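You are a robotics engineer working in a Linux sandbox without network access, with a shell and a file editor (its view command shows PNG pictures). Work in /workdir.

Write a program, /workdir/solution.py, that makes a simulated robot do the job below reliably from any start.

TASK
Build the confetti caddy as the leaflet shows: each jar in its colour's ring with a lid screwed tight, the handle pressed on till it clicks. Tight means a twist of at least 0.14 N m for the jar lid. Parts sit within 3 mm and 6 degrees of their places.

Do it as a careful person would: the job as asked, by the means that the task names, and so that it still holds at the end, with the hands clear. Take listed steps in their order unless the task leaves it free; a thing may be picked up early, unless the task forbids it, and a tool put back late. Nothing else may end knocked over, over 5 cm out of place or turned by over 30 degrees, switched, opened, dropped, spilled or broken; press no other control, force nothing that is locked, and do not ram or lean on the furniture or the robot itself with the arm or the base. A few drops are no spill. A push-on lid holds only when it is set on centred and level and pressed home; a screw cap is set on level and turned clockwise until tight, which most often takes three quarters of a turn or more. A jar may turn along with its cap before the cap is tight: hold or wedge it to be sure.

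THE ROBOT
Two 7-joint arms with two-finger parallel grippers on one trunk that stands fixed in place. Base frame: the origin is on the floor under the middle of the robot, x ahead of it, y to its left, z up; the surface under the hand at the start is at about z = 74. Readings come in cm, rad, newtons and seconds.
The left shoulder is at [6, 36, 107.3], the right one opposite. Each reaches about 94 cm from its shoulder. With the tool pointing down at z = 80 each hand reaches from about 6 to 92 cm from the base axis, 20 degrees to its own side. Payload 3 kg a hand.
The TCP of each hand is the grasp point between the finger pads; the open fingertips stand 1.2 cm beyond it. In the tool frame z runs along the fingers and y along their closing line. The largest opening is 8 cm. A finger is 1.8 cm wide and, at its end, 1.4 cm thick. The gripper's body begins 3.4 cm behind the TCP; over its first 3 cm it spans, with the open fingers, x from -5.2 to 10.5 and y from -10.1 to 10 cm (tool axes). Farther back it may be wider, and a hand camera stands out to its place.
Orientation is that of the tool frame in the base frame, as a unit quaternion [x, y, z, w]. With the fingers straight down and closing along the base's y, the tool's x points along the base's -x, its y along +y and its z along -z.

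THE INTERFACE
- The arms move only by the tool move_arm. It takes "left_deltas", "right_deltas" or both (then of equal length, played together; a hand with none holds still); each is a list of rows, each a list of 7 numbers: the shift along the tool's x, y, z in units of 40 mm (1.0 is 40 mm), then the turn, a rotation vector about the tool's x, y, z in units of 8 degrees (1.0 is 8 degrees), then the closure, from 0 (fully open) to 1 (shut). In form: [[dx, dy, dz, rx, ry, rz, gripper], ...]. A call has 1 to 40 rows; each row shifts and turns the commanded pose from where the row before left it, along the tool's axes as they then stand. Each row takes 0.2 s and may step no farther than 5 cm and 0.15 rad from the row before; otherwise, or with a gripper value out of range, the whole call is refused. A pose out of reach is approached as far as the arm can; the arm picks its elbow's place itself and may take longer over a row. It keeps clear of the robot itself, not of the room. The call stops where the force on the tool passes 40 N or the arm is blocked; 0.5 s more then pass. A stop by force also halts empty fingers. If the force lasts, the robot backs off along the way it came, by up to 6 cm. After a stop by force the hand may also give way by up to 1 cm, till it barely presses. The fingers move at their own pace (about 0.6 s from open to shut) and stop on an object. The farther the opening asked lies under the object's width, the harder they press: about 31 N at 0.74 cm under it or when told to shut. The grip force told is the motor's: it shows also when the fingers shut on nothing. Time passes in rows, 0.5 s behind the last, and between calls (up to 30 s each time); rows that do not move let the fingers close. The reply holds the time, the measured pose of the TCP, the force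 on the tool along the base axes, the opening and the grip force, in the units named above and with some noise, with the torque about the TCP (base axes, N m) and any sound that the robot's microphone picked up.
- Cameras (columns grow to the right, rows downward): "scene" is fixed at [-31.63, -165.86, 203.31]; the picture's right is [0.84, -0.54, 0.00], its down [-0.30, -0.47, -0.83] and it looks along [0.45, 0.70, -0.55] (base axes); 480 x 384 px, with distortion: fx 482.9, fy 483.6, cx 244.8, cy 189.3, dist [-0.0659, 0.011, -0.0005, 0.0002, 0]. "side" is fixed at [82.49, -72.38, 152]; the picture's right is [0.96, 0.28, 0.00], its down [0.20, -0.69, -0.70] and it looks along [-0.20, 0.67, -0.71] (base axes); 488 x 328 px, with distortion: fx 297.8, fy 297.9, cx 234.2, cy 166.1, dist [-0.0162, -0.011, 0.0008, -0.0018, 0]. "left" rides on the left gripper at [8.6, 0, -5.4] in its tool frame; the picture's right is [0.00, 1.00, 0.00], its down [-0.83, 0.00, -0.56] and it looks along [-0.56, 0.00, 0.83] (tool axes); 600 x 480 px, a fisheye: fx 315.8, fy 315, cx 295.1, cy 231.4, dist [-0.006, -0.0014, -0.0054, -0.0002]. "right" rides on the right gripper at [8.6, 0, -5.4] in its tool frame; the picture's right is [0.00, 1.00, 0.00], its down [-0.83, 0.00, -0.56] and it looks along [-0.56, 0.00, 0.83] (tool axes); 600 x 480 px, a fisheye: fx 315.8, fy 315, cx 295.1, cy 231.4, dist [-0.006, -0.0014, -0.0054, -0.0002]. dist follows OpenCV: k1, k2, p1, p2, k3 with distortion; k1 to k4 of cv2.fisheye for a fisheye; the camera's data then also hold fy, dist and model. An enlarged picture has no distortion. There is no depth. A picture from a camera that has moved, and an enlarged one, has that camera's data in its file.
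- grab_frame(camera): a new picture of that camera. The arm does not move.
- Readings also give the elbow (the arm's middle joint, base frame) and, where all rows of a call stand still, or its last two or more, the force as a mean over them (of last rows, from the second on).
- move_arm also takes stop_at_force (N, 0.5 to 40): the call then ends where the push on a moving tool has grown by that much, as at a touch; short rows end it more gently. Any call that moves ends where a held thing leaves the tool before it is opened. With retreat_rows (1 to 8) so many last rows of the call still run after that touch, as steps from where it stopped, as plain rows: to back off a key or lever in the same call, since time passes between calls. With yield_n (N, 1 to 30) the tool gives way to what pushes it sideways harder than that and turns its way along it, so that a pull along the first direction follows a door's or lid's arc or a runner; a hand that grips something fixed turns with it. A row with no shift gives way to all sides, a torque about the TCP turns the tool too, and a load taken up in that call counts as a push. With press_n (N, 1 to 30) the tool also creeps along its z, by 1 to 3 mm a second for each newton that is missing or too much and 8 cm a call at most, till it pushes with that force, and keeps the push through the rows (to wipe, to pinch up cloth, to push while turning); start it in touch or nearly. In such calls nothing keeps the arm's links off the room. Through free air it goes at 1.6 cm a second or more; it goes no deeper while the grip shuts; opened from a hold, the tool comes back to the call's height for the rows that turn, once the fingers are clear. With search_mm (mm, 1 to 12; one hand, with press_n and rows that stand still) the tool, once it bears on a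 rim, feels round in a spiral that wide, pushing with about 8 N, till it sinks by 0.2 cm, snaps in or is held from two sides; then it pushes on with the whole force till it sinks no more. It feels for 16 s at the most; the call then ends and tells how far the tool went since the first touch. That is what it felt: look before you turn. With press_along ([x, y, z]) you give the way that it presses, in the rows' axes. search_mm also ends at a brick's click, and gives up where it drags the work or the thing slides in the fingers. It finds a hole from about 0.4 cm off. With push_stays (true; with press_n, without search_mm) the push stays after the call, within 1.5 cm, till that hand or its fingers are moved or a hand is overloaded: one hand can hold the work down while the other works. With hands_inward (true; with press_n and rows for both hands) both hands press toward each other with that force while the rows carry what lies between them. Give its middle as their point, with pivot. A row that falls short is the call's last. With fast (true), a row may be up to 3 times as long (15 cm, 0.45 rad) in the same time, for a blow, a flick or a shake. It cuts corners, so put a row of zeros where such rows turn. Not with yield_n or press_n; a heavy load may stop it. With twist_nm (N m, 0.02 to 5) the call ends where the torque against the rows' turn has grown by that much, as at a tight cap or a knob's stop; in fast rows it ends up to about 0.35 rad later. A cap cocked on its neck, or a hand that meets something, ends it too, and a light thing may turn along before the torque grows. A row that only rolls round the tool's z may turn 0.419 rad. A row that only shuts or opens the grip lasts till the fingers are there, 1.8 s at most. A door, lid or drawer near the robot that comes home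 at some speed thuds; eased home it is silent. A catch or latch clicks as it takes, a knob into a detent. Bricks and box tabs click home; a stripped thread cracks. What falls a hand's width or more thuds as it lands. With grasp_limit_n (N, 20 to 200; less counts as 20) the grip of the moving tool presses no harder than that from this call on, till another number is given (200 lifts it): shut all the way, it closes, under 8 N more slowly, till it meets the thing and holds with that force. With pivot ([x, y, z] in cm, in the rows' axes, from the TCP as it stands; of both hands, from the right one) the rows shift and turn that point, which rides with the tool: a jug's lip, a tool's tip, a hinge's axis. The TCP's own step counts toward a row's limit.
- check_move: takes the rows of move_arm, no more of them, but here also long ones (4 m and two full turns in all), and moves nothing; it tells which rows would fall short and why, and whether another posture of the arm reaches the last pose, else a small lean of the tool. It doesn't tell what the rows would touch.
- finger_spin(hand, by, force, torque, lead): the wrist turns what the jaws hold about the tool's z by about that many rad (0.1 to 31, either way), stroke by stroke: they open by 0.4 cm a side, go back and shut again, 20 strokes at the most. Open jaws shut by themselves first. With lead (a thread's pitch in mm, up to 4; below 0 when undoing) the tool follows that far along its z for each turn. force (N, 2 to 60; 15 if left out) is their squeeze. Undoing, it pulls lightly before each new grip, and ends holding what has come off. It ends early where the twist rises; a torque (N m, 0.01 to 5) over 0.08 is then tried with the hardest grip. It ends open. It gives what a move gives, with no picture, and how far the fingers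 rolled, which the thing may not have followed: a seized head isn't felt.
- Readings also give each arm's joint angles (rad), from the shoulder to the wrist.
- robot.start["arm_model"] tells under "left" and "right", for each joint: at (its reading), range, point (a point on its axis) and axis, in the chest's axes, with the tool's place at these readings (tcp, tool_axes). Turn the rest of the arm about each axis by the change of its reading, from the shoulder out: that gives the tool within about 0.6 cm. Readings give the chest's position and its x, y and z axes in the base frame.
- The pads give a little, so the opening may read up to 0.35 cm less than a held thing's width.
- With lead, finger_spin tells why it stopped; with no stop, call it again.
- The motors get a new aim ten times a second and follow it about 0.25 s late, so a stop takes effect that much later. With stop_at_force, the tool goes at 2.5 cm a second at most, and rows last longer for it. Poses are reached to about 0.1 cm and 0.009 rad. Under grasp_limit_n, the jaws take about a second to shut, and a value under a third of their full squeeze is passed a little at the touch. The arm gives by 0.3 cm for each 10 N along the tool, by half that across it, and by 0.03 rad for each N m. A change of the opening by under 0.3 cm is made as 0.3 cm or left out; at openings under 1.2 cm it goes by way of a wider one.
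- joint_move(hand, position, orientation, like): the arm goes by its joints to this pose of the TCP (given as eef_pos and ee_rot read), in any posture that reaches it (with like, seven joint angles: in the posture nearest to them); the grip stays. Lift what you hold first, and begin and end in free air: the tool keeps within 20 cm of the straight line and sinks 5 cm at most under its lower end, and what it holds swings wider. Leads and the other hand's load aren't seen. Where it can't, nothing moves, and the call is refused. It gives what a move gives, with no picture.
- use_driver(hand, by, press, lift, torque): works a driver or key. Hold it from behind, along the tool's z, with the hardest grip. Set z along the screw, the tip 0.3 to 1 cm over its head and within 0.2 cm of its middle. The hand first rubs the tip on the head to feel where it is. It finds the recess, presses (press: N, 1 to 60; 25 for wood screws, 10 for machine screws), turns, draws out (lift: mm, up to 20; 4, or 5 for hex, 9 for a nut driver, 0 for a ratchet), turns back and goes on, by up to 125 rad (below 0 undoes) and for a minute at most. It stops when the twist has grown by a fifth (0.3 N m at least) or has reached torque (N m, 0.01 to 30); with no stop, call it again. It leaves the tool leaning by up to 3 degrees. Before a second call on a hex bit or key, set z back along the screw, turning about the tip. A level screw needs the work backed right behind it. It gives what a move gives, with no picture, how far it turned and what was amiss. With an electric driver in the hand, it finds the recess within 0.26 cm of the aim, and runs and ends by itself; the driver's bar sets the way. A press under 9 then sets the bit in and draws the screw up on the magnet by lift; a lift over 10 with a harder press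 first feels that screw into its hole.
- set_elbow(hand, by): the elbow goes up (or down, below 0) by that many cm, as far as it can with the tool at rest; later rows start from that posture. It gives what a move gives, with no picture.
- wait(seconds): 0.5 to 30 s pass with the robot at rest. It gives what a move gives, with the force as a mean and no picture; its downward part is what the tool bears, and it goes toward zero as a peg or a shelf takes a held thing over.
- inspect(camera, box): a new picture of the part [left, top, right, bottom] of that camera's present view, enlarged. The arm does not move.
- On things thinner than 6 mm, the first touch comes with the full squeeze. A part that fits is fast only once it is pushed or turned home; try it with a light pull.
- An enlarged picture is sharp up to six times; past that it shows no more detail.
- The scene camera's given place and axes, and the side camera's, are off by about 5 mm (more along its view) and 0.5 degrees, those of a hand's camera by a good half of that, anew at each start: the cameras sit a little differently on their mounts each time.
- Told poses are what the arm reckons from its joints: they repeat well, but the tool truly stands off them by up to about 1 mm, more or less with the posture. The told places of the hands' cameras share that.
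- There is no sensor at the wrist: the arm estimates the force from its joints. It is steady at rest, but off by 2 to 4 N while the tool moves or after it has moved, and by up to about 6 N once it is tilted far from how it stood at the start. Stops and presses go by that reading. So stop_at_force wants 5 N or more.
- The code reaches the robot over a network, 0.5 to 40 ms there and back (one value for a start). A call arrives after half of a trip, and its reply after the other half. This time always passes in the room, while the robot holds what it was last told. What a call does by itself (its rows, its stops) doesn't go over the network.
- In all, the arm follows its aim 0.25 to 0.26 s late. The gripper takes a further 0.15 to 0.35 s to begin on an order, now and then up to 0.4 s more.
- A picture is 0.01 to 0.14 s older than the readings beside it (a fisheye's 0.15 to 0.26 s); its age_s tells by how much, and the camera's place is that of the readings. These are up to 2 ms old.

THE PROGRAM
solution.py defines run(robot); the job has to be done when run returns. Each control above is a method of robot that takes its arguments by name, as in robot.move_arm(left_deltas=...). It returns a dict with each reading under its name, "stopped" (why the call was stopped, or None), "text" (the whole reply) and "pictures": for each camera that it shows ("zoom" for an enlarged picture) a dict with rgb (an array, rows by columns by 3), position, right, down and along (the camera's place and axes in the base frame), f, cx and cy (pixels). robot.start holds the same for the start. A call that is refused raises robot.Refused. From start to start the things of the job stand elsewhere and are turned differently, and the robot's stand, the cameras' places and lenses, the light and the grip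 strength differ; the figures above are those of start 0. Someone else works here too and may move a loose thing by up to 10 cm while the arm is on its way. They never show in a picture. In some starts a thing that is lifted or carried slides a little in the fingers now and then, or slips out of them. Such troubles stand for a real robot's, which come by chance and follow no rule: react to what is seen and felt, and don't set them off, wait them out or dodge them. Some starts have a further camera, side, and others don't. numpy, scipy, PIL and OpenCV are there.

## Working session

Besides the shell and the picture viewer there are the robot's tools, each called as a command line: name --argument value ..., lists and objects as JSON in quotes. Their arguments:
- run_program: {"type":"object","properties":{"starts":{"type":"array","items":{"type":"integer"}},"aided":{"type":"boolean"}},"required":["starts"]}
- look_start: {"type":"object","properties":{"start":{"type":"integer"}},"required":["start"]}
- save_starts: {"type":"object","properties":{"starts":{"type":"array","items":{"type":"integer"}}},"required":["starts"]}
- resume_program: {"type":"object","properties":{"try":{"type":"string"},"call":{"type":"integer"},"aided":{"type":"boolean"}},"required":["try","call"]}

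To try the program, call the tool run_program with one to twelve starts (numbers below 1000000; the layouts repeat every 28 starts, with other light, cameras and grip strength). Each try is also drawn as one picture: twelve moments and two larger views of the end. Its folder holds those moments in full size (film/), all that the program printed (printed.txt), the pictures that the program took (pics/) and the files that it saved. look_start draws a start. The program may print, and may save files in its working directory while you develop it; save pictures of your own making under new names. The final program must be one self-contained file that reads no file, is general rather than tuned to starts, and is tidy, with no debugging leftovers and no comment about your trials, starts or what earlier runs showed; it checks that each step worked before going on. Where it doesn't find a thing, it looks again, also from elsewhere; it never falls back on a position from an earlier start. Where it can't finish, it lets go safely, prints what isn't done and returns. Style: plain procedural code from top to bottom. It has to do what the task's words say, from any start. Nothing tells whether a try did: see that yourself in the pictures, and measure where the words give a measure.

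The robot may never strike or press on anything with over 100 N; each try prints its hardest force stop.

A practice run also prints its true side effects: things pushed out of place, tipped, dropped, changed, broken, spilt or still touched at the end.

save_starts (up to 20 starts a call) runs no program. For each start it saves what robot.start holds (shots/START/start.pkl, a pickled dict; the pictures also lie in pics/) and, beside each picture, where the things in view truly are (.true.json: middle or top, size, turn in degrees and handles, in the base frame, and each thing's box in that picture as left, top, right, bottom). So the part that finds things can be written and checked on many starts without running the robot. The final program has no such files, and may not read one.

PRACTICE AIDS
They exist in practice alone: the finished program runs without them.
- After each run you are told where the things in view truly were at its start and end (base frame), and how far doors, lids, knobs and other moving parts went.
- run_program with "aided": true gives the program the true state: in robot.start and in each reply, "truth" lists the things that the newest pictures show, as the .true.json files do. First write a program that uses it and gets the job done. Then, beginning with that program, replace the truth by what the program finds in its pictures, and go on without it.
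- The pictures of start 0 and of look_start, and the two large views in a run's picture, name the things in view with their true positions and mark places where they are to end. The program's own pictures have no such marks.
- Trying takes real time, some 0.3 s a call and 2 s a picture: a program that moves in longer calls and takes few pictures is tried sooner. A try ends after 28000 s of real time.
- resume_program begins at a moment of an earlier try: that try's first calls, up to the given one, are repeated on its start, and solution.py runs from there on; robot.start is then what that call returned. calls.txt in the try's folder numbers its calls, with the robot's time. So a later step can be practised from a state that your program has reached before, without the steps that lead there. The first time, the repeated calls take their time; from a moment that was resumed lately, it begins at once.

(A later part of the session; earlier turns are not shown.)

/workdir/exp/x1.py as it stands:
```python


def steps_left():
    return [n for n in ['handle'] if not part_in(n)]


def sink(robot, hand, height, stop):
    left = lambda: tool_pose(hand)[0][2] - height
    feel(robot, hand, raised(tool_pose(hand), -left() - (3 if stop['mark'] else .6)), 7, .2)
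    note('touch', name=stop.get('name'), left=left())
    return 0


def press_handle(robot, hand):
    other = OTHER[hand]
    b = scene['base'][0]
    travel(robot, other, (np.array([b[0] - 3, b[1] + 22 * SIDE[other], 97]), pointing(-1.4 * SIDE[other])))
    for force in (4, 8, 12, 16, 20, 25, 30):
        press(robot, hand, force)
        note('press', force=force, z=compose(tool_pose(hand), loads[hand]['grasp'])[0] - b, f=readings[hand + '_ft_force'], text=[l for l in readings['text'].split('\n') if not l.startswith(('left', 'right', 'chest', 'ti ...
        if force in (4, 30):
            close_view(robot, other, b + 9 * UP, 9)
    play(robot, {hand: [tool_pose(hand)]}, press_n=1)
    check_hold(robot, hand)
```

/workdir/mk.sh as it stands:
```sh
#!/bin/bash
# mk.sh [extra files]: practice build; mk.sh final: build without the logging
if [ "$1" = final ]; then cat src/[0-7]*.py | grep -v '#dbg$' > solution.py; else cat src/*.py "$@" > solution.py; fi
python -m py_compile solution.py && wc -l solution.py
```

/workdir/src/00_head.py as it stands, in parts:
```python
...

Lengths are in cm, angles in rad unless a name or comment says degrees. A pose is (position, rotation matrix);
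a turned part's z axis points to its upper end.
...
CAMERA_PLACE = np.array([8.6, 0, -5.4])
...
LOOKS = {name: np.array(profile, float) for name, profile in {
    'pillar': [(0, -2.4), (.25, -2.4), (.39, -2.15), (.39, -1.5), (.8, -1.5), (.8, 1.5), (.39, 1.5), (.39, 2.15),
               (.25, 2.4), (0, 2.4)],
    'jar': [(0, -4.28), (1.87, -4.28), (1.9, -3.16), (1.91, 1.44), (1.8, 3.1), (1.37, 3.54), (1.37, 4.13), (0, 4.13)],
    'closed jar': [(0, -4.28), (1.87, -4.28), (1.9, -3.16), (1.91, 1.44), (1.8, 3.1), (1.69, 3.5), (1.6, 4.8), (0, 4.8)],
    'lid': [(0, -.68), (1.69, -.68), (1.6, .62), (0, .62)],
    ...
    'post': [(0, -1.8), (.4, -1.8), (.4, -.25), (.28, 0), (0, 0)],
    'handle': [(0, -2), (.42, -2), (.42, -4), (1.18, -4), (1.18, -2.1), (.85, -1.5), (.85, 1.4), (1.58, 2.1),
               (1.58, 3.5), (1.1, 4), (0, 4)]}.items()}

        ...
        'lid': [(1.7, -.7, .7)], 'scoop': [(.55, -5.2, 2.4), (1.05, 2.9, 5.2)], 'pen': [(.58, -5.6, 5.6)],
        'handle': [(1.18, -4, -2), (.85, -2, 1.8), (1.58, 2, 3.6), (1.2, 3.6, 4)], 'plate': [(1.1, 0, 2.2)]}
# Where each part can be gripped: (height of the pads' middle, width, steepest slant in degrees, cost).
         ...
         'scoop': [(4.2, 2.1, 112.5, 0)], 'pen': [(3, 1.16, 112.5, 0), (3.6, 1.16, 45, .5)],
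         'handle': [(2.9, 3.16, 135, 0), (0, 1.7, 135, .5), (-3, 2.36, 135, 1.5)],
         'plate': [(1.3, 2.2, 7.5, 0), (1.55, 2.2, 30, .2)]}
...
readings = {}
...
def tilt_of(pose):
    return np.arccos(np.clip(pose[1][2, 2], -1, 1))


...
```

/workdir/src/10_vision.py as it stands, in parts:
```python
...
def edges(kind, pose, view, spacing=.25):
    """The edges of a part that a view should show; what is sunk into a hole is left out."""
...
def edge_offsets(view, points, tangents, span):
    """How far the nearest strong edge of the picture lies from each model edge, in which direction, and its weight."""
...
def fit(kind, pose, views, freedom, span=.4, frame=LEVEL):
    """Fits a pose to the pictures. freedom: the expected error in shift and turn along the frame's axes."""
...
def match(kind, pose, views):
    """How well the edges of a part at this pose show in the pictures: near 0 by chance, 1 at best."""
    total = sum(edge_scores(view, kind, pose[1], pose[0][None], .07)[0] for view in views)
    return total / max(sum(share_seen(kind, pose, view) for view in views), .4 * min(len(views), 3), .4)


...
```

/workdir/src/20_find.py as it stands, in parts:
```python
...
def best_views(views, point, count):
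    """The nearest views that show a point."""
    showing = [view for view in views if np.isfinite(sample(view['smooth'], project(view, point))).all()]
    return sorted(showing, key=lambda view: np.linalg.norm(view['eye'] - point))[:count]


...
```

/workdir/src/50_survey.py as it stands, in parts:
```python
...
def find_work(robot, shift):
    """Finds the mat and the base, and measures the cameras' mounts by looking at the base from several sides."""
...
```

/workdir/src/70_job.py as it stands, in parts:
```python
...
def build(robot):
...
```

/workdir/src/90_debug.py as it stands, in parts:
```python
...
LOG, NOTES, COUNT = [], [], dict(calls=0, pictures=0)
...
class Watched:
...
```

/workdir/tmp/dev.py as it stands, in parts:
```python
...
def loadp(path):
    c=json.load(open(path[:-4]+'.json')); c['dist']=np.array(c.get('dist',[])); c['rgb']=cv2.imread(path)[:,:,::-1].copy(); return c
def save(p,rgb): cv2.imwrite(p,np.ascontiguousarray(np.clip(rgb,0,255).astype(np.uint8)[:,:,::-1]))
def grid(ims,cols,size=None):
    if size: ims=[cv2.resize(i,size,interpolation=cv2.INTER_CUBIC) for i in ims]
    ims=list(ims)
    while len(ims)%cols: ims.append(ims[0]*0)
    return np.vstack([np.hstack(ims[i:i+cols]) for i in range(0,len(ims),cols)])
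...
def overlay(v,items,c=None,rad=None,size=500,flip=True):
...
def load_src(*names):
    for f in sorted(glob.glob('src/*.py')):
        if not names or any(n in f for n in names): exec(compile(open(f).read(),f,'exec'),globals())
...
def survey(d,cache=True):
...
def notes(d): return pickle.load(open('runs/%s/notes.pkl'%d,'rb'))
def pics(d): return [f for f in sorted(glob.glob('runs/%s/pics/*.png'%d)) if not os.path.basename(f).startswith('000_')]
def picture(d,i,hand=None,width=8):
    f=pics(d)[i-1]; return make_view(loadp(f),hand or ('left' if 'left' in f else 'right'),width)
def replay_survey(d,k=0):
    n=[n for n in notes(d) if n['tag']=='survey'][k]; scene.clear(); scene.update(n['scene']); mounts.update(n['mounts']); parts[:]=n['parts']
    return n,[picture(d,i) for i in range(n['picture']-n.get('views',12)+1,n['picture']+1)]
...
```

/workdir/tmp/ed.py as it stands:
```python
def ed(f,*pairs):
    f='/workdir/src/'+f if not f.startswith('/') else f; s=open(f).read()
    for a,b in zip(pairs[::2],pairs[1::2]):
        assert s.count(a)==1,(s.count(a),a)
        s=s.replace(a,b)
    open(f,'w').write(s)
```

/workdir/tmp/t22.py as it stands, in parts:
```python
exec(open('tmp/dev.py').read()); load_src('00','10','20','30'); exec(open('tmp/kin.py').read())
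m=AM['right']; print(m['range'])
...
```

View /workdir/tmp/m.png

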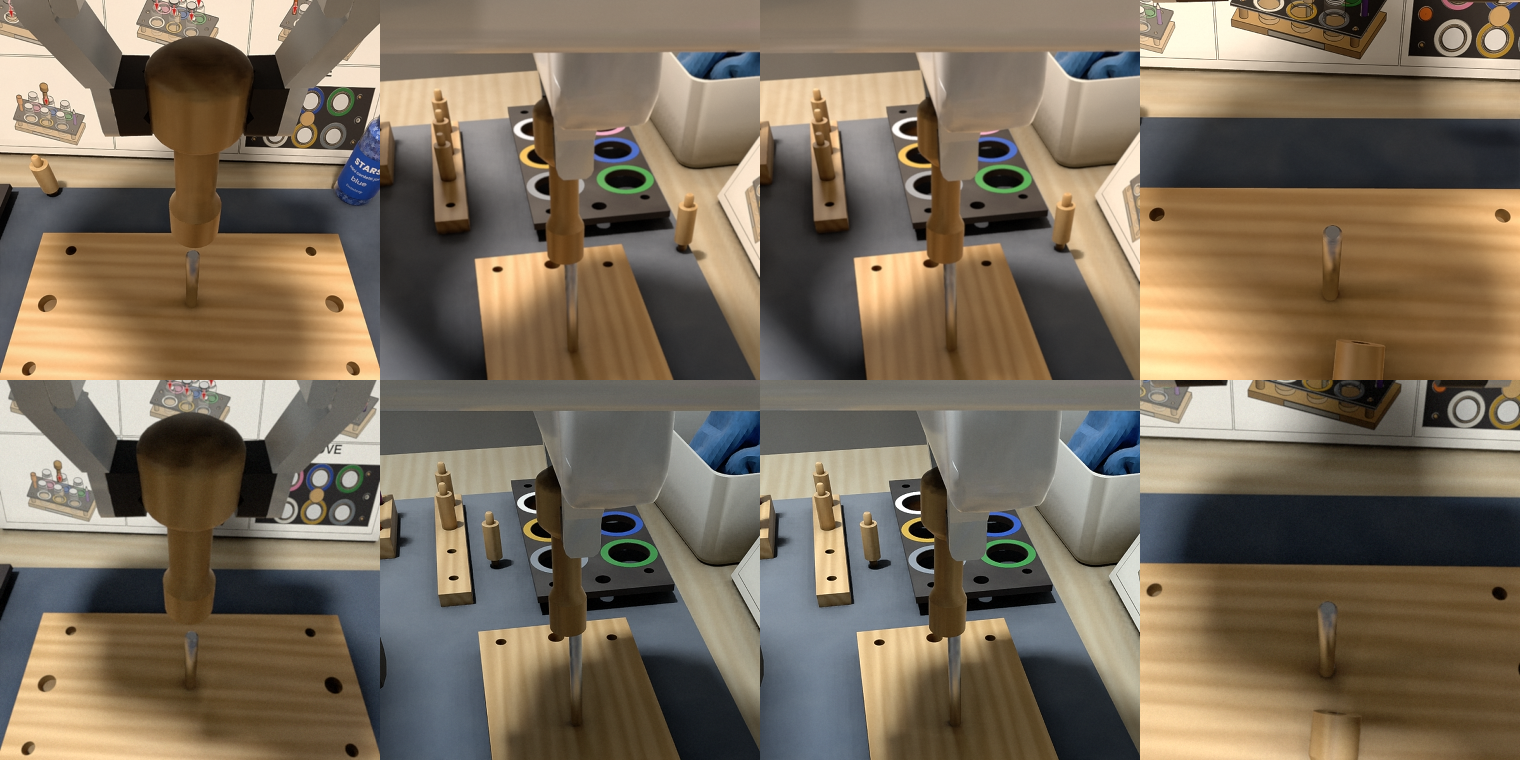

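```bash
cd /workdir && cat > tmp/t23.py <<'E'
exec(open('tmp/dev.py').read()); load_src('00','10','20','30')
sets=[]
def hand_of(d,i,N):
    f=pics(d)[i-1]
    if 'zoom' not in f: return 'left' if 'left' in f else 'right'
    pic=loadp(f); tools={}
    for n in N:
        if n['tag']=='move' and n['call']<=[m for m in N if m.get('picture')==i][0]['call']: tools.update(n['tools'])
    return min(tools,key=lambda h:np.linalg.norm(tools[h][0]+tools[h][1]@CAMERA_PLACE-pic['position']))
for d,groups in (('028_start7',[((29,30,31),31,1),((34,35,36,37),37,0),((40,41,42,43),43,0),((47,48),49,0)]),('028_start0',[((29,30,31),31,1),((34,35,36,37),37,0)]),('028_start5',[((29,30,31),31,1),((34,35,36,37),37,0),((40,41,42,43),43,0)])):
    N=notes(d); n,SV=replay_survey(d)
    for ii,last,sv in groups:
        if ii[0]==47: continue
        pose=[m for m in N if m.get('picture')==last and m.get('kind')=='handle'][0]['pose']
        V=[picture(d,i,hand_of(d,i,N),4.3) if any(m.get('picture')==i for m in N) else picture(d,i,None,4.3) for i in ii]
        if sv: V+=best_views(SV,pose[0],5)
        sets.append([pose,V])
base=LOOKS['handle'].copy()
for s in (.88,.91,.94,.97,1):
    LOOKS['handle']=base*s; out=[]
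    for pose,V in sets:
        p=fit('handle',pose,V,[.6,.6,.6,.1,.1,.1],.5); out.append('%.2f z%.2f t%.0f'%(match('handle',p,V),p[0][2],np.degrees(tilt_of(p))))
    print(s,out)
pickle.dump(sets,open('tmp/hsets.pkl','wb'))
E
python tmp/t23.py
```

```text
0.88 ['0.68 z76.42 t90', '0.70 z76.90 t84', '0.69 z78.75 t1', '0.50 z76.16 t88', '0.73 z79.41 t4', '0.59 z76.36 t89', '0.60 z76.60 t87', '0.69 z79.28 t6']
0.91 ['0.75 z76.31 t88', '0.78 z76.67 t84', '0.72 z78.73 t0', '0.59 z76.15 t87', '0.79 z79.27 t3', '0.66 z76.42 t87', '0.67 z76.33 t89', '0.76 z79.06 t4']
0.94 ['0.80 z76.25 t87', '0.83 z76.44 t86', '0.75 z79.01 t1', '0.68 z76.16 t86', '0.87 z79.02 t1', '0.75 z76.35 t86', '0.74 z76.18 t88', '0.80 z78.83 t3']
0.97 ['0.87 z76.22 t86', '0.91 z76.35 t85', '0.81 z78.88 t0', '0.73 z76.09 t86', '0.87 z78.82 t1', '0.81 z76.18 t86', '0.80 z76.02 t87', '0.82 z78.62 t1']
1 ['0.87 z76.16 t84', '0.85 z75.91 t81', '0.76 z78.73 t1', '0.73 z76.02 t85', '0.76 z78.61 t1', '0.80 z76.09 t85', '0.81 z75.90 t86', '0.80 z78.41 t0']
```

```bash
cd /workdir && cat > tmp/t24.py <<'E'
exec(open('tmp/dev.py').read()); load_src('00','10','20','30')
sets=pickle.load(open('tmp/hsets.pkl','rb'))
def prof(x):
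    rf,hf,rs,hs0,hs1,rk,hk0,hk1,rt,ht,bot,rt2,ht2=x
    return np.array([(0,-2),(.42,-2),(.42,bot),(rf,bot),(rf,hf),(rs,hs0),(rs,hs1),(rk,hk0),(rk,hk1),(rt,ht),(rt2,ht2),(0,ht2)],float)
x=np.array([1.18,-2.1,.85,-1.5,1.4,1.58,2.1,3.4,1.25,3.85,-4,.6,4.1])*.97
def cost(x,poses):
    LOOKS['handle']=prof(x); tot=0
    for (_,V),p in zip(sets,poses):
        for v in V:
            pts,tg=edges('handle',p,v,.12); off,ac,w=edge_offsets(v,pts,tg,.15); pix=np.linalg.norm(pts-v['eye'],axis=1)/v['f'][0]
            g=w*8*np.hypot(.5*pix,.02)**2; tot+=(g*np.exp(-(off/np.hypot(.04,.5*pix))**2/2)).mean()
    return tot
poses=[p for p,_ in sets]
for it in range(4):
    LOOKS['handle']=prof(x); poses=[fit('handle',p,V,[.6,.6,.6,.1,.1,.1],.4 if it==0 else .2) for p,(_,V) in zip(poses,sets)]
    for i in range(len(x)):
        ds=np.array([-.12,-.06,-.03,0,.03,.06,.12])*(1 if it<2 else .5); c=[cost(x+np.eye(len(x))[i]*d,poses) for d in ds]; x[i]+=ds[np.argmax(c)]
    print(x.round(2),max(c),['%.2f t%.0f'%(p[0][2],np.degrees(tilt_of(p))) for p in poses],flush=True)
LOOKS['handle']=prof(x)
save('tmp/m.png',grid([overlay(sets[k][1][j],[('handle',poses[k])],poses[k][0],5.5,450) for k,j in ((0,2),(1,0),(1,3),(2,0),(2,3),(4,0))],3))
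E
python tmp/t24.py
```

```text
[ 1.11 -2.16  0.82 -1.46  1.24  1.53  1.92  3.36  1.24  3.73 -3.91  0.64  4.1 ] 20.87865626147057 ['76.21 t86', '76.42 t84', '78.93 t0', '76.09 t86', '78.89 t1', '76.20 t86', '76.03 t87', '78.67 t1']
[ 1.11 -2.22  0.82 -1.52  1.21  1.53  1.89  3.39  1.27  3.73 -3.94  0.64  4.1 ] 22.423502280313905 ['76.22 t87', '76.36 t86', '78.89 t1', '76.11 t87', '78.87 t0', '76.17 t87', '76.03 t87', '78.65 t1']
[ 1.11 -2.23  0.81 -1.53  1.18  1.52  1.86  3.45  1.29  3.73 -3.95  0.61  4.1 ] 23.484113442183165 ['76.23 t87', '76.33 t86', '78.89 t0', '76.10 t86', '78.85 t0', '76.15 t86', '76.01 t87', '78.63 t1']
[ 1.11 -2.23  0.81 -1.56  1.18  1.5   1.84  3.48  1.3   3.73 -3.97  0.61  4.08] 23.86287905303428 ['76.24 t87', '76.32 t86', '78.89 t0', '76.10 t86', '78.84 t0', '76.15 t86', '76.01 t87', '78.62 t1']
```

View /workdir/tmp/m.png

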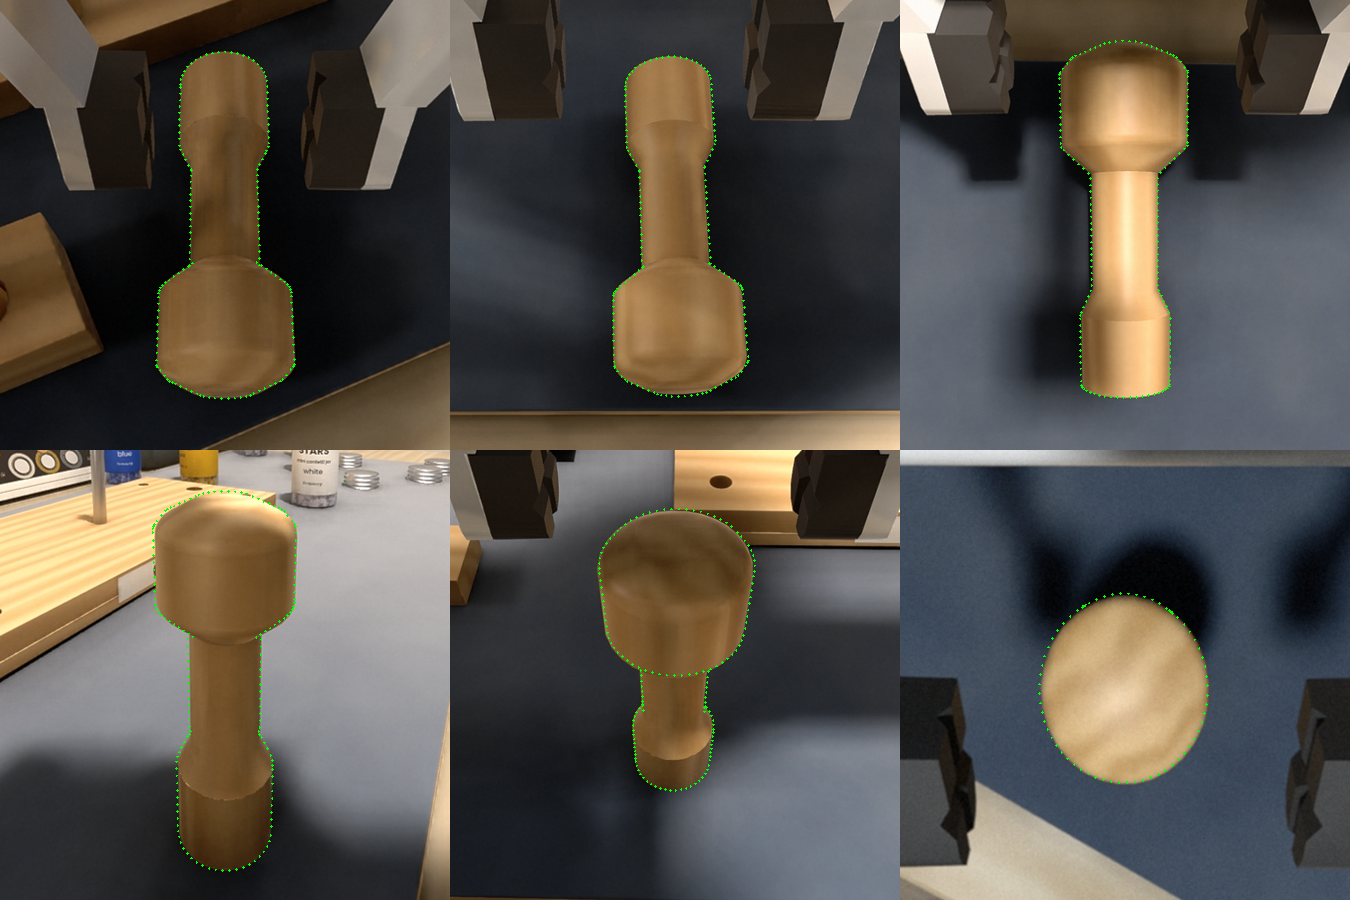

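```bash
cd /workdir && python - <<'E'
exec(open('tmp/ed.py').read())
ed('00_head.py',"""[(0, -2), (.42, -2), (.42, -4), (1.18, -4), (1.18, -2.1), (.85, -1.5), (.85, 1.4), (1.58, 2.1),
               (1.58, 3.5), (1.1, 4), (0, 4)]""","""[(0, -2), (.42, -2), (.42, -3.97), (1.1, -3.97), (1.1, -2.22), (.8, -1.55), (.8, 1.18), (1.5, 1.84),
               (1.5, 3.48), (1.3, 3.73), (.6, 4.08), (0, 4.08)]""",
"[(1.18, -4, -2), (.85, -2, 1.8), (1.58, 2, 3.6), (1.2, 3.6, 4)]","[(1.1, -4, -2.1), (.8, -2.1, 1.6), (1.5, 1.8, 3.55), (1.1, 3.55, 4.05)]",
"[(2.9, 3.16, 135, 0), (0, 1.7, 135, .5), (-3, 2.36, 135, 1.5)]","[(2.75, 3, 135, 0), (0, 1.6, 135, .5), (-3, 2.2, 135, 1.5)]")
E
cat >> exp/x1.py <<'E'


def run(robot):
    robot = Watched(robot)
    readings.update(robot.start)
    try:
        find_work(robot, 0); survey(robot); build(robot)
    except Exception as e:
        print(repr(e))
    pickle.dump(NOTES, open('notes.pkl', 'wb'))
E
./mk.sh exp/x1.py
```

```text
1521 solution.py
```

run_program --starts '[7,0,5]' --aided true

```text
start 7: the program ran to its end; ended at 204 s after 121 calls; force stops 0; side effects: none; picture: runs/029_start7/film.png
truly, at the start (base frame, cm): wooden pillar middle [60.9, 43.8, 77.5], turned -90.0 degrees; wooden pillar middle [60.9, 38.6, 77.5], turned -90.0 degrees; wooden pillar middle [60.9, 33.4, 77.5], turned -90.0 degrees; wooden pillar middle [81.0, 19.1, 77.2], turned 134.0 degrees; well plate middle [74.4, 35.0, 77.4], turned -90.0 degrees; white confetti jar middle [61.3, -11.9, 79.2], turned 105.0 degrees; gold confetti jar middle [73.5, -13.1, 79.2], turned -119.0 degrees; silver confetti jar middle [77.1, -32.8, 79.2], turned 180.0 degrees; pink confetti jar middle [70.4, -34.9, 79.2], turned 136.0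 degrees; blue confetti jar middle [81.3, -10.7, 79.2], turned -39.0 degrees; green confetti jar middle [66.4, -25.0, 79.2], turned 101.0 degrees; confetti scoop middle [53.6, 37.5, 80.0], turned -90.0 degrees; picker pen middle [53.6, 43.5, 80.4], turned -90.0 degrees; jar lid middle [47.2, -13.3, 74.7], turned -87.0 degrees; jar lid middle [54.5, -26.7, 75.5], turned -153.0 degrees; jar lid middle [53.6, -31.9, 75.5], turned 90.0 degrees
truly, at the end (base frame, cm): wooden pillar middle [60.9, 43.8, 77.5], turned -90.0 degrees; wooden pillar middle [60.9, 38.6, 77.5], turned -90.0 degrees; wooden pillar middle [60.9, 33.4, 77.5], turned -90.0 degrees; wooden pillar middle [81.0, 19.1, 77.2], turned 134.0 degrees; well plate middle [74.4, 35.0, 77.4], turned -90.0 degrees; white confetti jar middle [61.3, -11.9, 79.2], turned 104.0 degrees; gold confetti jar middle [73.5, -13.1, 79.2], turned -119.0 degrees; silver confetti jar middle [77.1, -32.8, 79.2], turned 180.0 degrees; pink confetti jar middle [70.4, -34.9, 79.2], turned 136.0 degrees; blue confetti jar middle [81.3, -10.7, 79.2], turned -39.0 degrees; green confetti jar middle [66.4, -25.0, 79.2], turned 101.0 degrees; confetti scoop middle [53.6, 37.5, 80.0], turned -90.0 degrees; picker pen middle [53.6, 43.5, 80.4], turned -90.0 degrees; jar lid middle [47.2, -13.3, 74.7], turned -87.0 degrees; jar lid middle [54.5, -26.7, 75.5], turned -153.0 degrees; jar lid middle [53.6, -31.9, 75.5], turned 90.0 degrees

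start 0: the program ran to its end; ended at 164 s after 100 calls; force stops 0; side effects: none; picture: runs/029_start0/film.png
truly, at the start (base frame, cm): wooden pillar middle [65.9, 38.8, 77.5], turned -90.0 degrees; wooden pillar middle [65.9, 33.6, 77.5], turned -90.0 degrees; wooden pillar middle [70.0, 27.2, 77.2], turned -11.0 degrees; wooden pillar middle [55.7, 28.5, 77.2], turned -165.0 degrees; well plate middle [79.4, 30.0, 77.4], turned -90.0 degrees; white confetti jar middle [85.3, -27.4, 79.2], turned 1.0 degrees; gold confetti jar middle [64.4, -23.0, 79.2], turned 134.0 degrees; silver confetti jar middle [81.9, -34.4, 79.2], turned 155.0 degrees; pink confetti jar middle [74.0, -40.2, 79.2], turned 82.0 degrees; blue confetti jar middle [73.7, -22.8, 79.2], turned -34.0 degrees; green confetti jar middle [74.0, -31.9, 79.2], turned -22.0 degrees; confetti scoop middle [58.6, 32.5, 80.0], turned -90.0 degrees; picker pen middle [58.6, 38.5, 80.4], turned -90.0 degrees; jar lid middle [52.0, -22.9, 74.7], turned -107.0 degrees; jar lid middle [60.4, -29.8, 75.5], turned -172.0 degrees; jar lid middle [58.6, -36.9, 75.5], turned 90.0 degrees
truly, at the end (base frame, cm): wooden pillar middle [65.9, 38.8, 77.5], turned -90.0 degrees; wooden pillar middle [65.9, 33.6, 77.5], turned -90.0 degrees; wooden pillar middle [70.0, 27.2, 77.2], turned -11.0 degrees; wooden pillar middle [55.7, 28.5, 77.2], turned -165.0 degrees; well plate middle [79.4, 30.0, 77.4], turned -90.0 degrees; white confetti jar middle [85.3, -27.4, 79.2], turned 1.0 degrees; gold confetti jar middle [64.4, -23.0, 79.2], turned 134.0 degrees; silver confetti jar middle [81.9, -34.4, 79.2], turned 155.0 degrees; pink confetti jar middle [74.0, -40.2, 79.2], turned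 82.0 degrees; blue confetti jar middle [73.7, -22.8, 79.2], turned -34.0 degrees; green confetti jar middle [74.0, -31.9, 79.2], turned -22.0 degrees; confetti scoop middle [58.6, 32.5, 80.0], turned -90.0 degrees; picker pen middle [58.6, 38.5, 80.4], turned -90.0 degrees; jar lid middle [52.0, -22.9, 74.7], turned -107.0 degrees; jar lid middle [60.4, -29.8, 75.5], turned -172.0 degrees; jar lid middle [58.6, -36.9, 75.5], turned 90.0 degrees

start 5: the program ran to its end; ended at 215 s after 121 calls; force stops 0; side effects: none; picture: runs/029_start5/film.png
truly, at the start (base frame, cm): wooden pillar middle [67.8, 33.4, 77.2], turned 65.0 degrees; wooden pillar middle [70.9, 38.6, 77.5], turned -90.0 degrees; wooden pillar middle [75.3, 32.2, 77.2], turned 20.0 degrees; wooden pillar middle [61.8, -0.6, 77.2], turned 16.0 degrees; well plate middle [84.4, 35.0, 77.4], turned -90.0 degrees; white confetti jar middle [88.9, -21.9, 79.2], turned -43.0 degrees; gold confetti jar middle [83.6, -15.4, 79.2], turned -171.0 degrees; silver confetti jar middle [87.5, -33.2, 79.2], turned -25.0 degrees; pink confetti jar middle [77.1, -35.3, 79.2], turned 90.0 degrees; blue confetti jar middle [88.9, -8.5, 79.2], turned 157.0 degrees; green confetti jar middle [79.4, -25.7, 79.2], turned 57.0 degrees; confetti scoop middle [63.6, 37.5, 80.0], turned -90.0 degrees; picker pen middle [63.6, 43.5, 80.4], turned -90.0 degrees; jar lid middle [66.0, -8.7, 75.5], turned -28.0 degrees; jar lid middle [63.6, -23.7, 75.5], turned 90.0 degrees; jar lid middle [63.6, -31.9, 75.5], turned 90.0 degrees
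truly, at the end (base frame, cm): wooden pillar middle [67.8, 33.4, 77.2], turned 65.0 degrees; wooden pillar middle [70.9, 38.6, 77.5], turned -90.0 degrees; wooden pillar middle [75.3, 32.2, 77.2], turned 20.0 degrees; wooden pillar middle [61.8, -0.6, 77.2], turned 16.0 degrees; well plate middle [84.4, 35.0, 77.4], turned -90.0 degrees; white confetti jar middle [88.9, -21.9, 79.2], turned -43.0 degrees; gold confetti jar middle [83.6, -15.4, 79.2], turned -171.0 degrees; silver confetti jar middle [87.5, -33.2, 79.2], turned -25.0 degrees; pink confetti jar middle [77.1, -35.3, 79.2], turned 90.0 degrees; blue confetti jar middle [88.9, -8.5, 79.2], turned 157.0 degrees; green confetti jar middle [79.4, -25.7, 79.2], turned 57.0 degrees; confetti scoop middle [63.6, 37.5, 80.0], turned -90.0 degrees; picker pen middle [63.6, 43.5, 80.4], turned -90.0 degrees; jar lid middle [66.0, -8.7, 75.5], turned -28.0 degrees; jar lid middle [63.6, -23.7, 75.5], turned 90.0 degrees; jar lid middle [63.6, -31.9, 75.5], turned 90.0 degrees
```

```bash
cd /workdir && for s in 7 0 5; do echo == $s; python tmp/notes.py 029_start$s 60 135 hold,mark,touch,press,seated,refit,trouble | sed 's/keys=.*arm_model.//' | cut -c1-200; done
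```

```text
== 7
60 102s hold handle d[-0.06 -0.01 -0.01] 0.3° q0.97 seen0.55 pic32 [0.95 0.97 0.97 0.79]
62 106s hold handle d[0. 0. 0.] 0.0° q0.95 seen0.55 pic33 [0.95 0.93 0.93 0.75]
64 109s touch None left 0.10
67 112s refit handle d[ 0.05 -0.24  0.04] 1.0° q0.98 seen1.00 pic34
72 125s refit handle d[0.   0.06 0.01] 1.1° q0.95 seen1.00 pic36
74 126s refit handle d[-0.02 -0.01 -0.06] 0.2° q0.95 seen1.00 pic37
79 135s hold handle d[ 0.02  0.05 -0.02] 0.8° q0.98 seen0.77 pic38 [0.96 0.98 0.97 0.97]
81 142s hold handle d[0. 0. 0.] 0.0° q0.92 seen0.77 pic39 [0.92 0.94 0.95 0.95]
83 146s touch None left -0.02
86 148s refit handle d[ 0.01 -0.1   0.04] 0.1° q0.91 seen1.00 pic40
91 157s refit handle d[0.03 0.08 0.02] 0.0° q0.92 seen1.00 pic42
93 159s refit handle d[-0.01  0.02 -0.01] 0.0° q0.90 seen1.00 pic43
98 168s hold handle d[0. 0. 0.] 0.0° q0.88 seen0.80 pic44 [0.88 0.84 0.85 0.85]
101 173s hold handle d[0. 0. 0.] 0.0° q0.73 seen0.80 pic45 [0.73 0.73 0.73 0.75]
102 173s mark post d[ 0.06 -0.01 -0.  ] 0.0° q0.64 seen1.00 pic46
104 178s touch handle left 0.05
107 185s press force=4 z=[ 0.1  -0.01  9.84] f=[-1.6, 1.6, 4.2] text=[] , 'stopped in row 6 (left hand)', 'stopped in row 7 (left hand)', 'heard', 'stopped in row 18 (left hand)']
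109 187s press force=8 z=[ 0.11 -0.02  9.84] f=[-2.9, 2.2, 7.9] text=[] , 'stopped in row 6 (left hand)', 'stopped in row 7 (left hand)', 'heard', 'stopped in row 18 (left hand)']
110 190s press force=12 z=[0.11 0.   9.82] f=[-4.5, 3.3, 11.4] text=[] , 'stopped in row 6 (left hand)', 'stopped in row 7 (left hand)', 'heard', 'stopped in row 18 (left hand)']
111 192s press force=16 z=[ 0.11 -0.02  9.81] f=[-4.3, 2.9, 14.4] text=[] , 'stopped in row 6 (left hand)', 'stopped in row 7 (left hand)', 'heard', 'stopped in row 18 (left hand)']
112 194s press force=20 z=[ 0.13 -0.02  9.8 ] f=[-5.8, 3.6, 19.5] text=[] , 'stopped in row 6 (left hand)', 'stopped in row 7 (left hand)', 'heard', 'stopped in row 18 (left hand)']
113 196s press force=25 z=[ 0.16 -0.03  9.78] f=[-7.9, 5.1, 25.3] text=[] , 'stopped in row 6 (left hand)', 'stopped in row 7 (left hand)', 'heard', 'stopped in row 18 (left hand)']
114 198s press force=30 z=[ 0.19 -0.06  9.79] f=[-10.2, 6.4, 30.7] text=[] , 'stopped in row 6 (left hand)', 'stopped in row 7 (left hand)', 'heard', 'stopped in row 18 (left hand)']
117 199s hold handle d[0. 0. 0.] 0.0° q0.74 seen0.80 pic49 [0.74 0.73 0.73 0.69]
121 203s refit handle d[ 0.09 -0.07  0.01] 0.7° q0.70 seen1.00 pic50
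121 203s seated handle d[ 0.28 -0.13  0.  ] 0.0°
== 0
60 100s hold handle d[-0.01 -0.05  0.04] 0.6° q0.95 seen0.79 pic32 [0.96 0.95 0.97 0.95]
62 106s hold handle d[0. 0. 0.] 0.0° q0.91 seen0.80 pic33 [0.91 0.91 0.91 0.91]
64 110s touch None left -0.08
67 112s refit handle d[-0.07  0.1   0.01] 0.0° q0.93 seen1.00 pic34
72 121s refit handle d[-0.01  0.07  0.02] 0.0° q0.91 seen1.00 pic36
74 123s refit handle d[-0.    0.01 -0.  ] 0.0° q0.89 seen1.00 pic37
79 131s hold handle d[-0.03 -0.06 -0.01] 0.4° q0.84 seen0.80 pic38 [0.74 0.84 0.86 0.78]
81 134s hold handle d[0. 0. 0.] 0.0° q0.80 seen0.81 pic39 [0.8  0.79 0.81 0.84]
82 134s mark post d[ 0.06 -0.   -0.  ] 0.0° q0.70 seen1.00 pic40
84 140s touch handle left 0.21
86 146s press force=4 z=[ 0.14 -0.05  9.99] f=[-1.1, 1.6, 3.5] text=[] , 'stopped in row 7 (left hand)', 'stopped in row 17 (left hand)']
88 148s press force=8 z=[ 0.16 -0.06  9.95] f=[-2.1, 2.1, 8.9] text=[] , 'stopped in row 7 (left hand)', 'stopped in row 17 (left hand)']
89 150s press force=12 z=[ 0.18 -0.06  9.92] f=[-1.3, 1.6, 11.7] text=[] , 'stopped in row 7 (left hand)', 'stopped in row 17 (left hand)']
90 152s press force=16 z=[ 0.18 -0.04  9.85] f=[-2.9, 3.0, 15.9] text=['heard: snap'] , 'stopped in row 7 (left hand)', 'stopped in row 17 (left hand)', 'heard']
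91 155s press force=20 z=[ 0.23 -0.06  9.69] f=[-4.1, 4.5, 20.1] text=[] , 'stopped in row 7 (left hand)', 'stopped in row 17 (left hand)', 'heard']
92 157s press force=25 z=[ 0.29 -0.08  9.45] f=[-6.6, 5.5, 24.4] text=[] , 'stopped in row 7 (left hand)', 'stopped in row 17 (left hand)', 'heard']
93 159s press force=30 z=[ 0.29 -0.08  9.44] f=[-6.4, 5.2, 29.9] text=[] , 'stopped in row 7 (left hand)', 'stopped in row 17 (left hand)', 'heard']
96 160s hold handle d[-0.1   0.05  0.39] 2.5° q0.76 seen0.80 pic43 [0.47 0.57 0.67 0.76]
100 164s refit handle d[-0.1   0.06  0.01] 2.0° q0.68 seen1.00 pic44
100 164s seated handle d[0.09 0.02 0.04] 0.0°
== 5
61 110s hold handle d[0. 0. 0.] 0.0° q0.71 seen0.78 pic33 [0.71 0.72 0.72 0.72]
63 114s touch None left -0.09
66 116s refit handle d[ 0.03 -0.3   0.06] 1.1° q0.93 seen1.00 pic34
73 135s refit handle d[ 0.08 -0.12 -0.  ] 0.9° q0.95 seen1.00 pic36
75 136s refit handle d[-0.01 -0.02 -0.01] 0.1° q0.93 seen1.00 pic37
80 145s hold handle d[ 0.06 -0.05 -0.02] 0.9° q0.93 seen0.79 pic38 [0.85 0.93 0.97 0.97]
82 153s hold handle d[0. 0. 0.] 0.0° q0.88 seen0.82 pic39 [0.88 0.9  0.9  0.9 ]
84 157s touch None left -0.17
87 159s refit handle d[ 0.09 -0.03  0.03] 0.4° q0.82 seen1.00 pic40
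93 172s refit handle d[-0.07 -0.01  0.04] 0.0° q0.92 seen1.00 pic42
95 174s refit handle d[-0.02 -0.   -0.  ] 0.0° q0.90 seen1.00 pic43
100 182s hold handle d[-0.04  0.04  0.01] 0.7° q0.82 seen0.78 pic44 [0.79 0.82 0.81 0.83]
102 185s hold handle d[0. 0. 0.] 0.0° q0.75 seen0.79 pic45 [0.75 0.72 0.7  0.78]
103 185s mark post d[ 0.01  0.06 -0.  ] 0.0° q0.56 seen1.00 pic46
105 191s touch handle left 0.15
107 197s press force=4 z=[0.02 0.1  9.95] f=[-0.4, -0.6, 3.6] text=[] , 'stopped in row 8 (left hand)', 'stopped in row 8 (right hand)', 'stopped in row 18 (left hand)']
109 200s press force=8 z=[0.07 0.08 9.94] f=[-0.7, -0.4, 7.5] text=[] , 'stopped in row 8 (left hand)', 'stopped in row 8 (right hand)', 'stopped in row 18 (left hand)']
110 202s press force=12 z=[0.06 0.06 9.83] f=[-0.8, -1.0, 10.4] text=['heard: snap'] , 'stopped in row 8 (left hand)', 'stopped in row 8 (right hand)', 'stopped in row 18 (left hand)', 'heard']
111 204s press force=16 z=[0.07 0.05 9.83] f=[-2.5, -0.2, 15.6] text=[] , 'stopped in row 8 (left hand)', 'stopped in row 8 (right hand)', 'stopped in row 18 (left hand)', 'heard']
112 206s press force=20 z=[0.09 0.04 9.83] f=[-4.8, 0.8, 20.0] text=[] , 'stopped in row 8 (left hand)', 'stopped in row 8 (right hand)', 'stopped in row 18 (left hand)', 'heard']
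113 208s press force=25 z=[0.12 0.02 9.76] f=[-6.2, 1.4, 24.0] text=[] , 'stopped in row 8 (left hand)', 'stopped in row 8 (right hand)', 'stopped in row 18 (left hand)', 'heard']
114 210s press force=30 z=[ 0.18 -0.    9.61] f=[-6.5, 2.3, 29.6] text=[] , 'stopped in row 8 (left hand)', 'stopped in row 8 (right hand)', 'stopped in row 18 (left hand)', 'heard']
117 211s hold handle d[0.02 0.04 0.09] 1.1° q0.76 seen0.79 pic49 [0.67 0.76 0.72 0.81]
121 215s refit handle d[-0.09  0.05  0.02] 0.3° q0.79 seen1.00 pic50
121 215s seated handle d[ 0.1   0.09 -0.07] 0.0°
```

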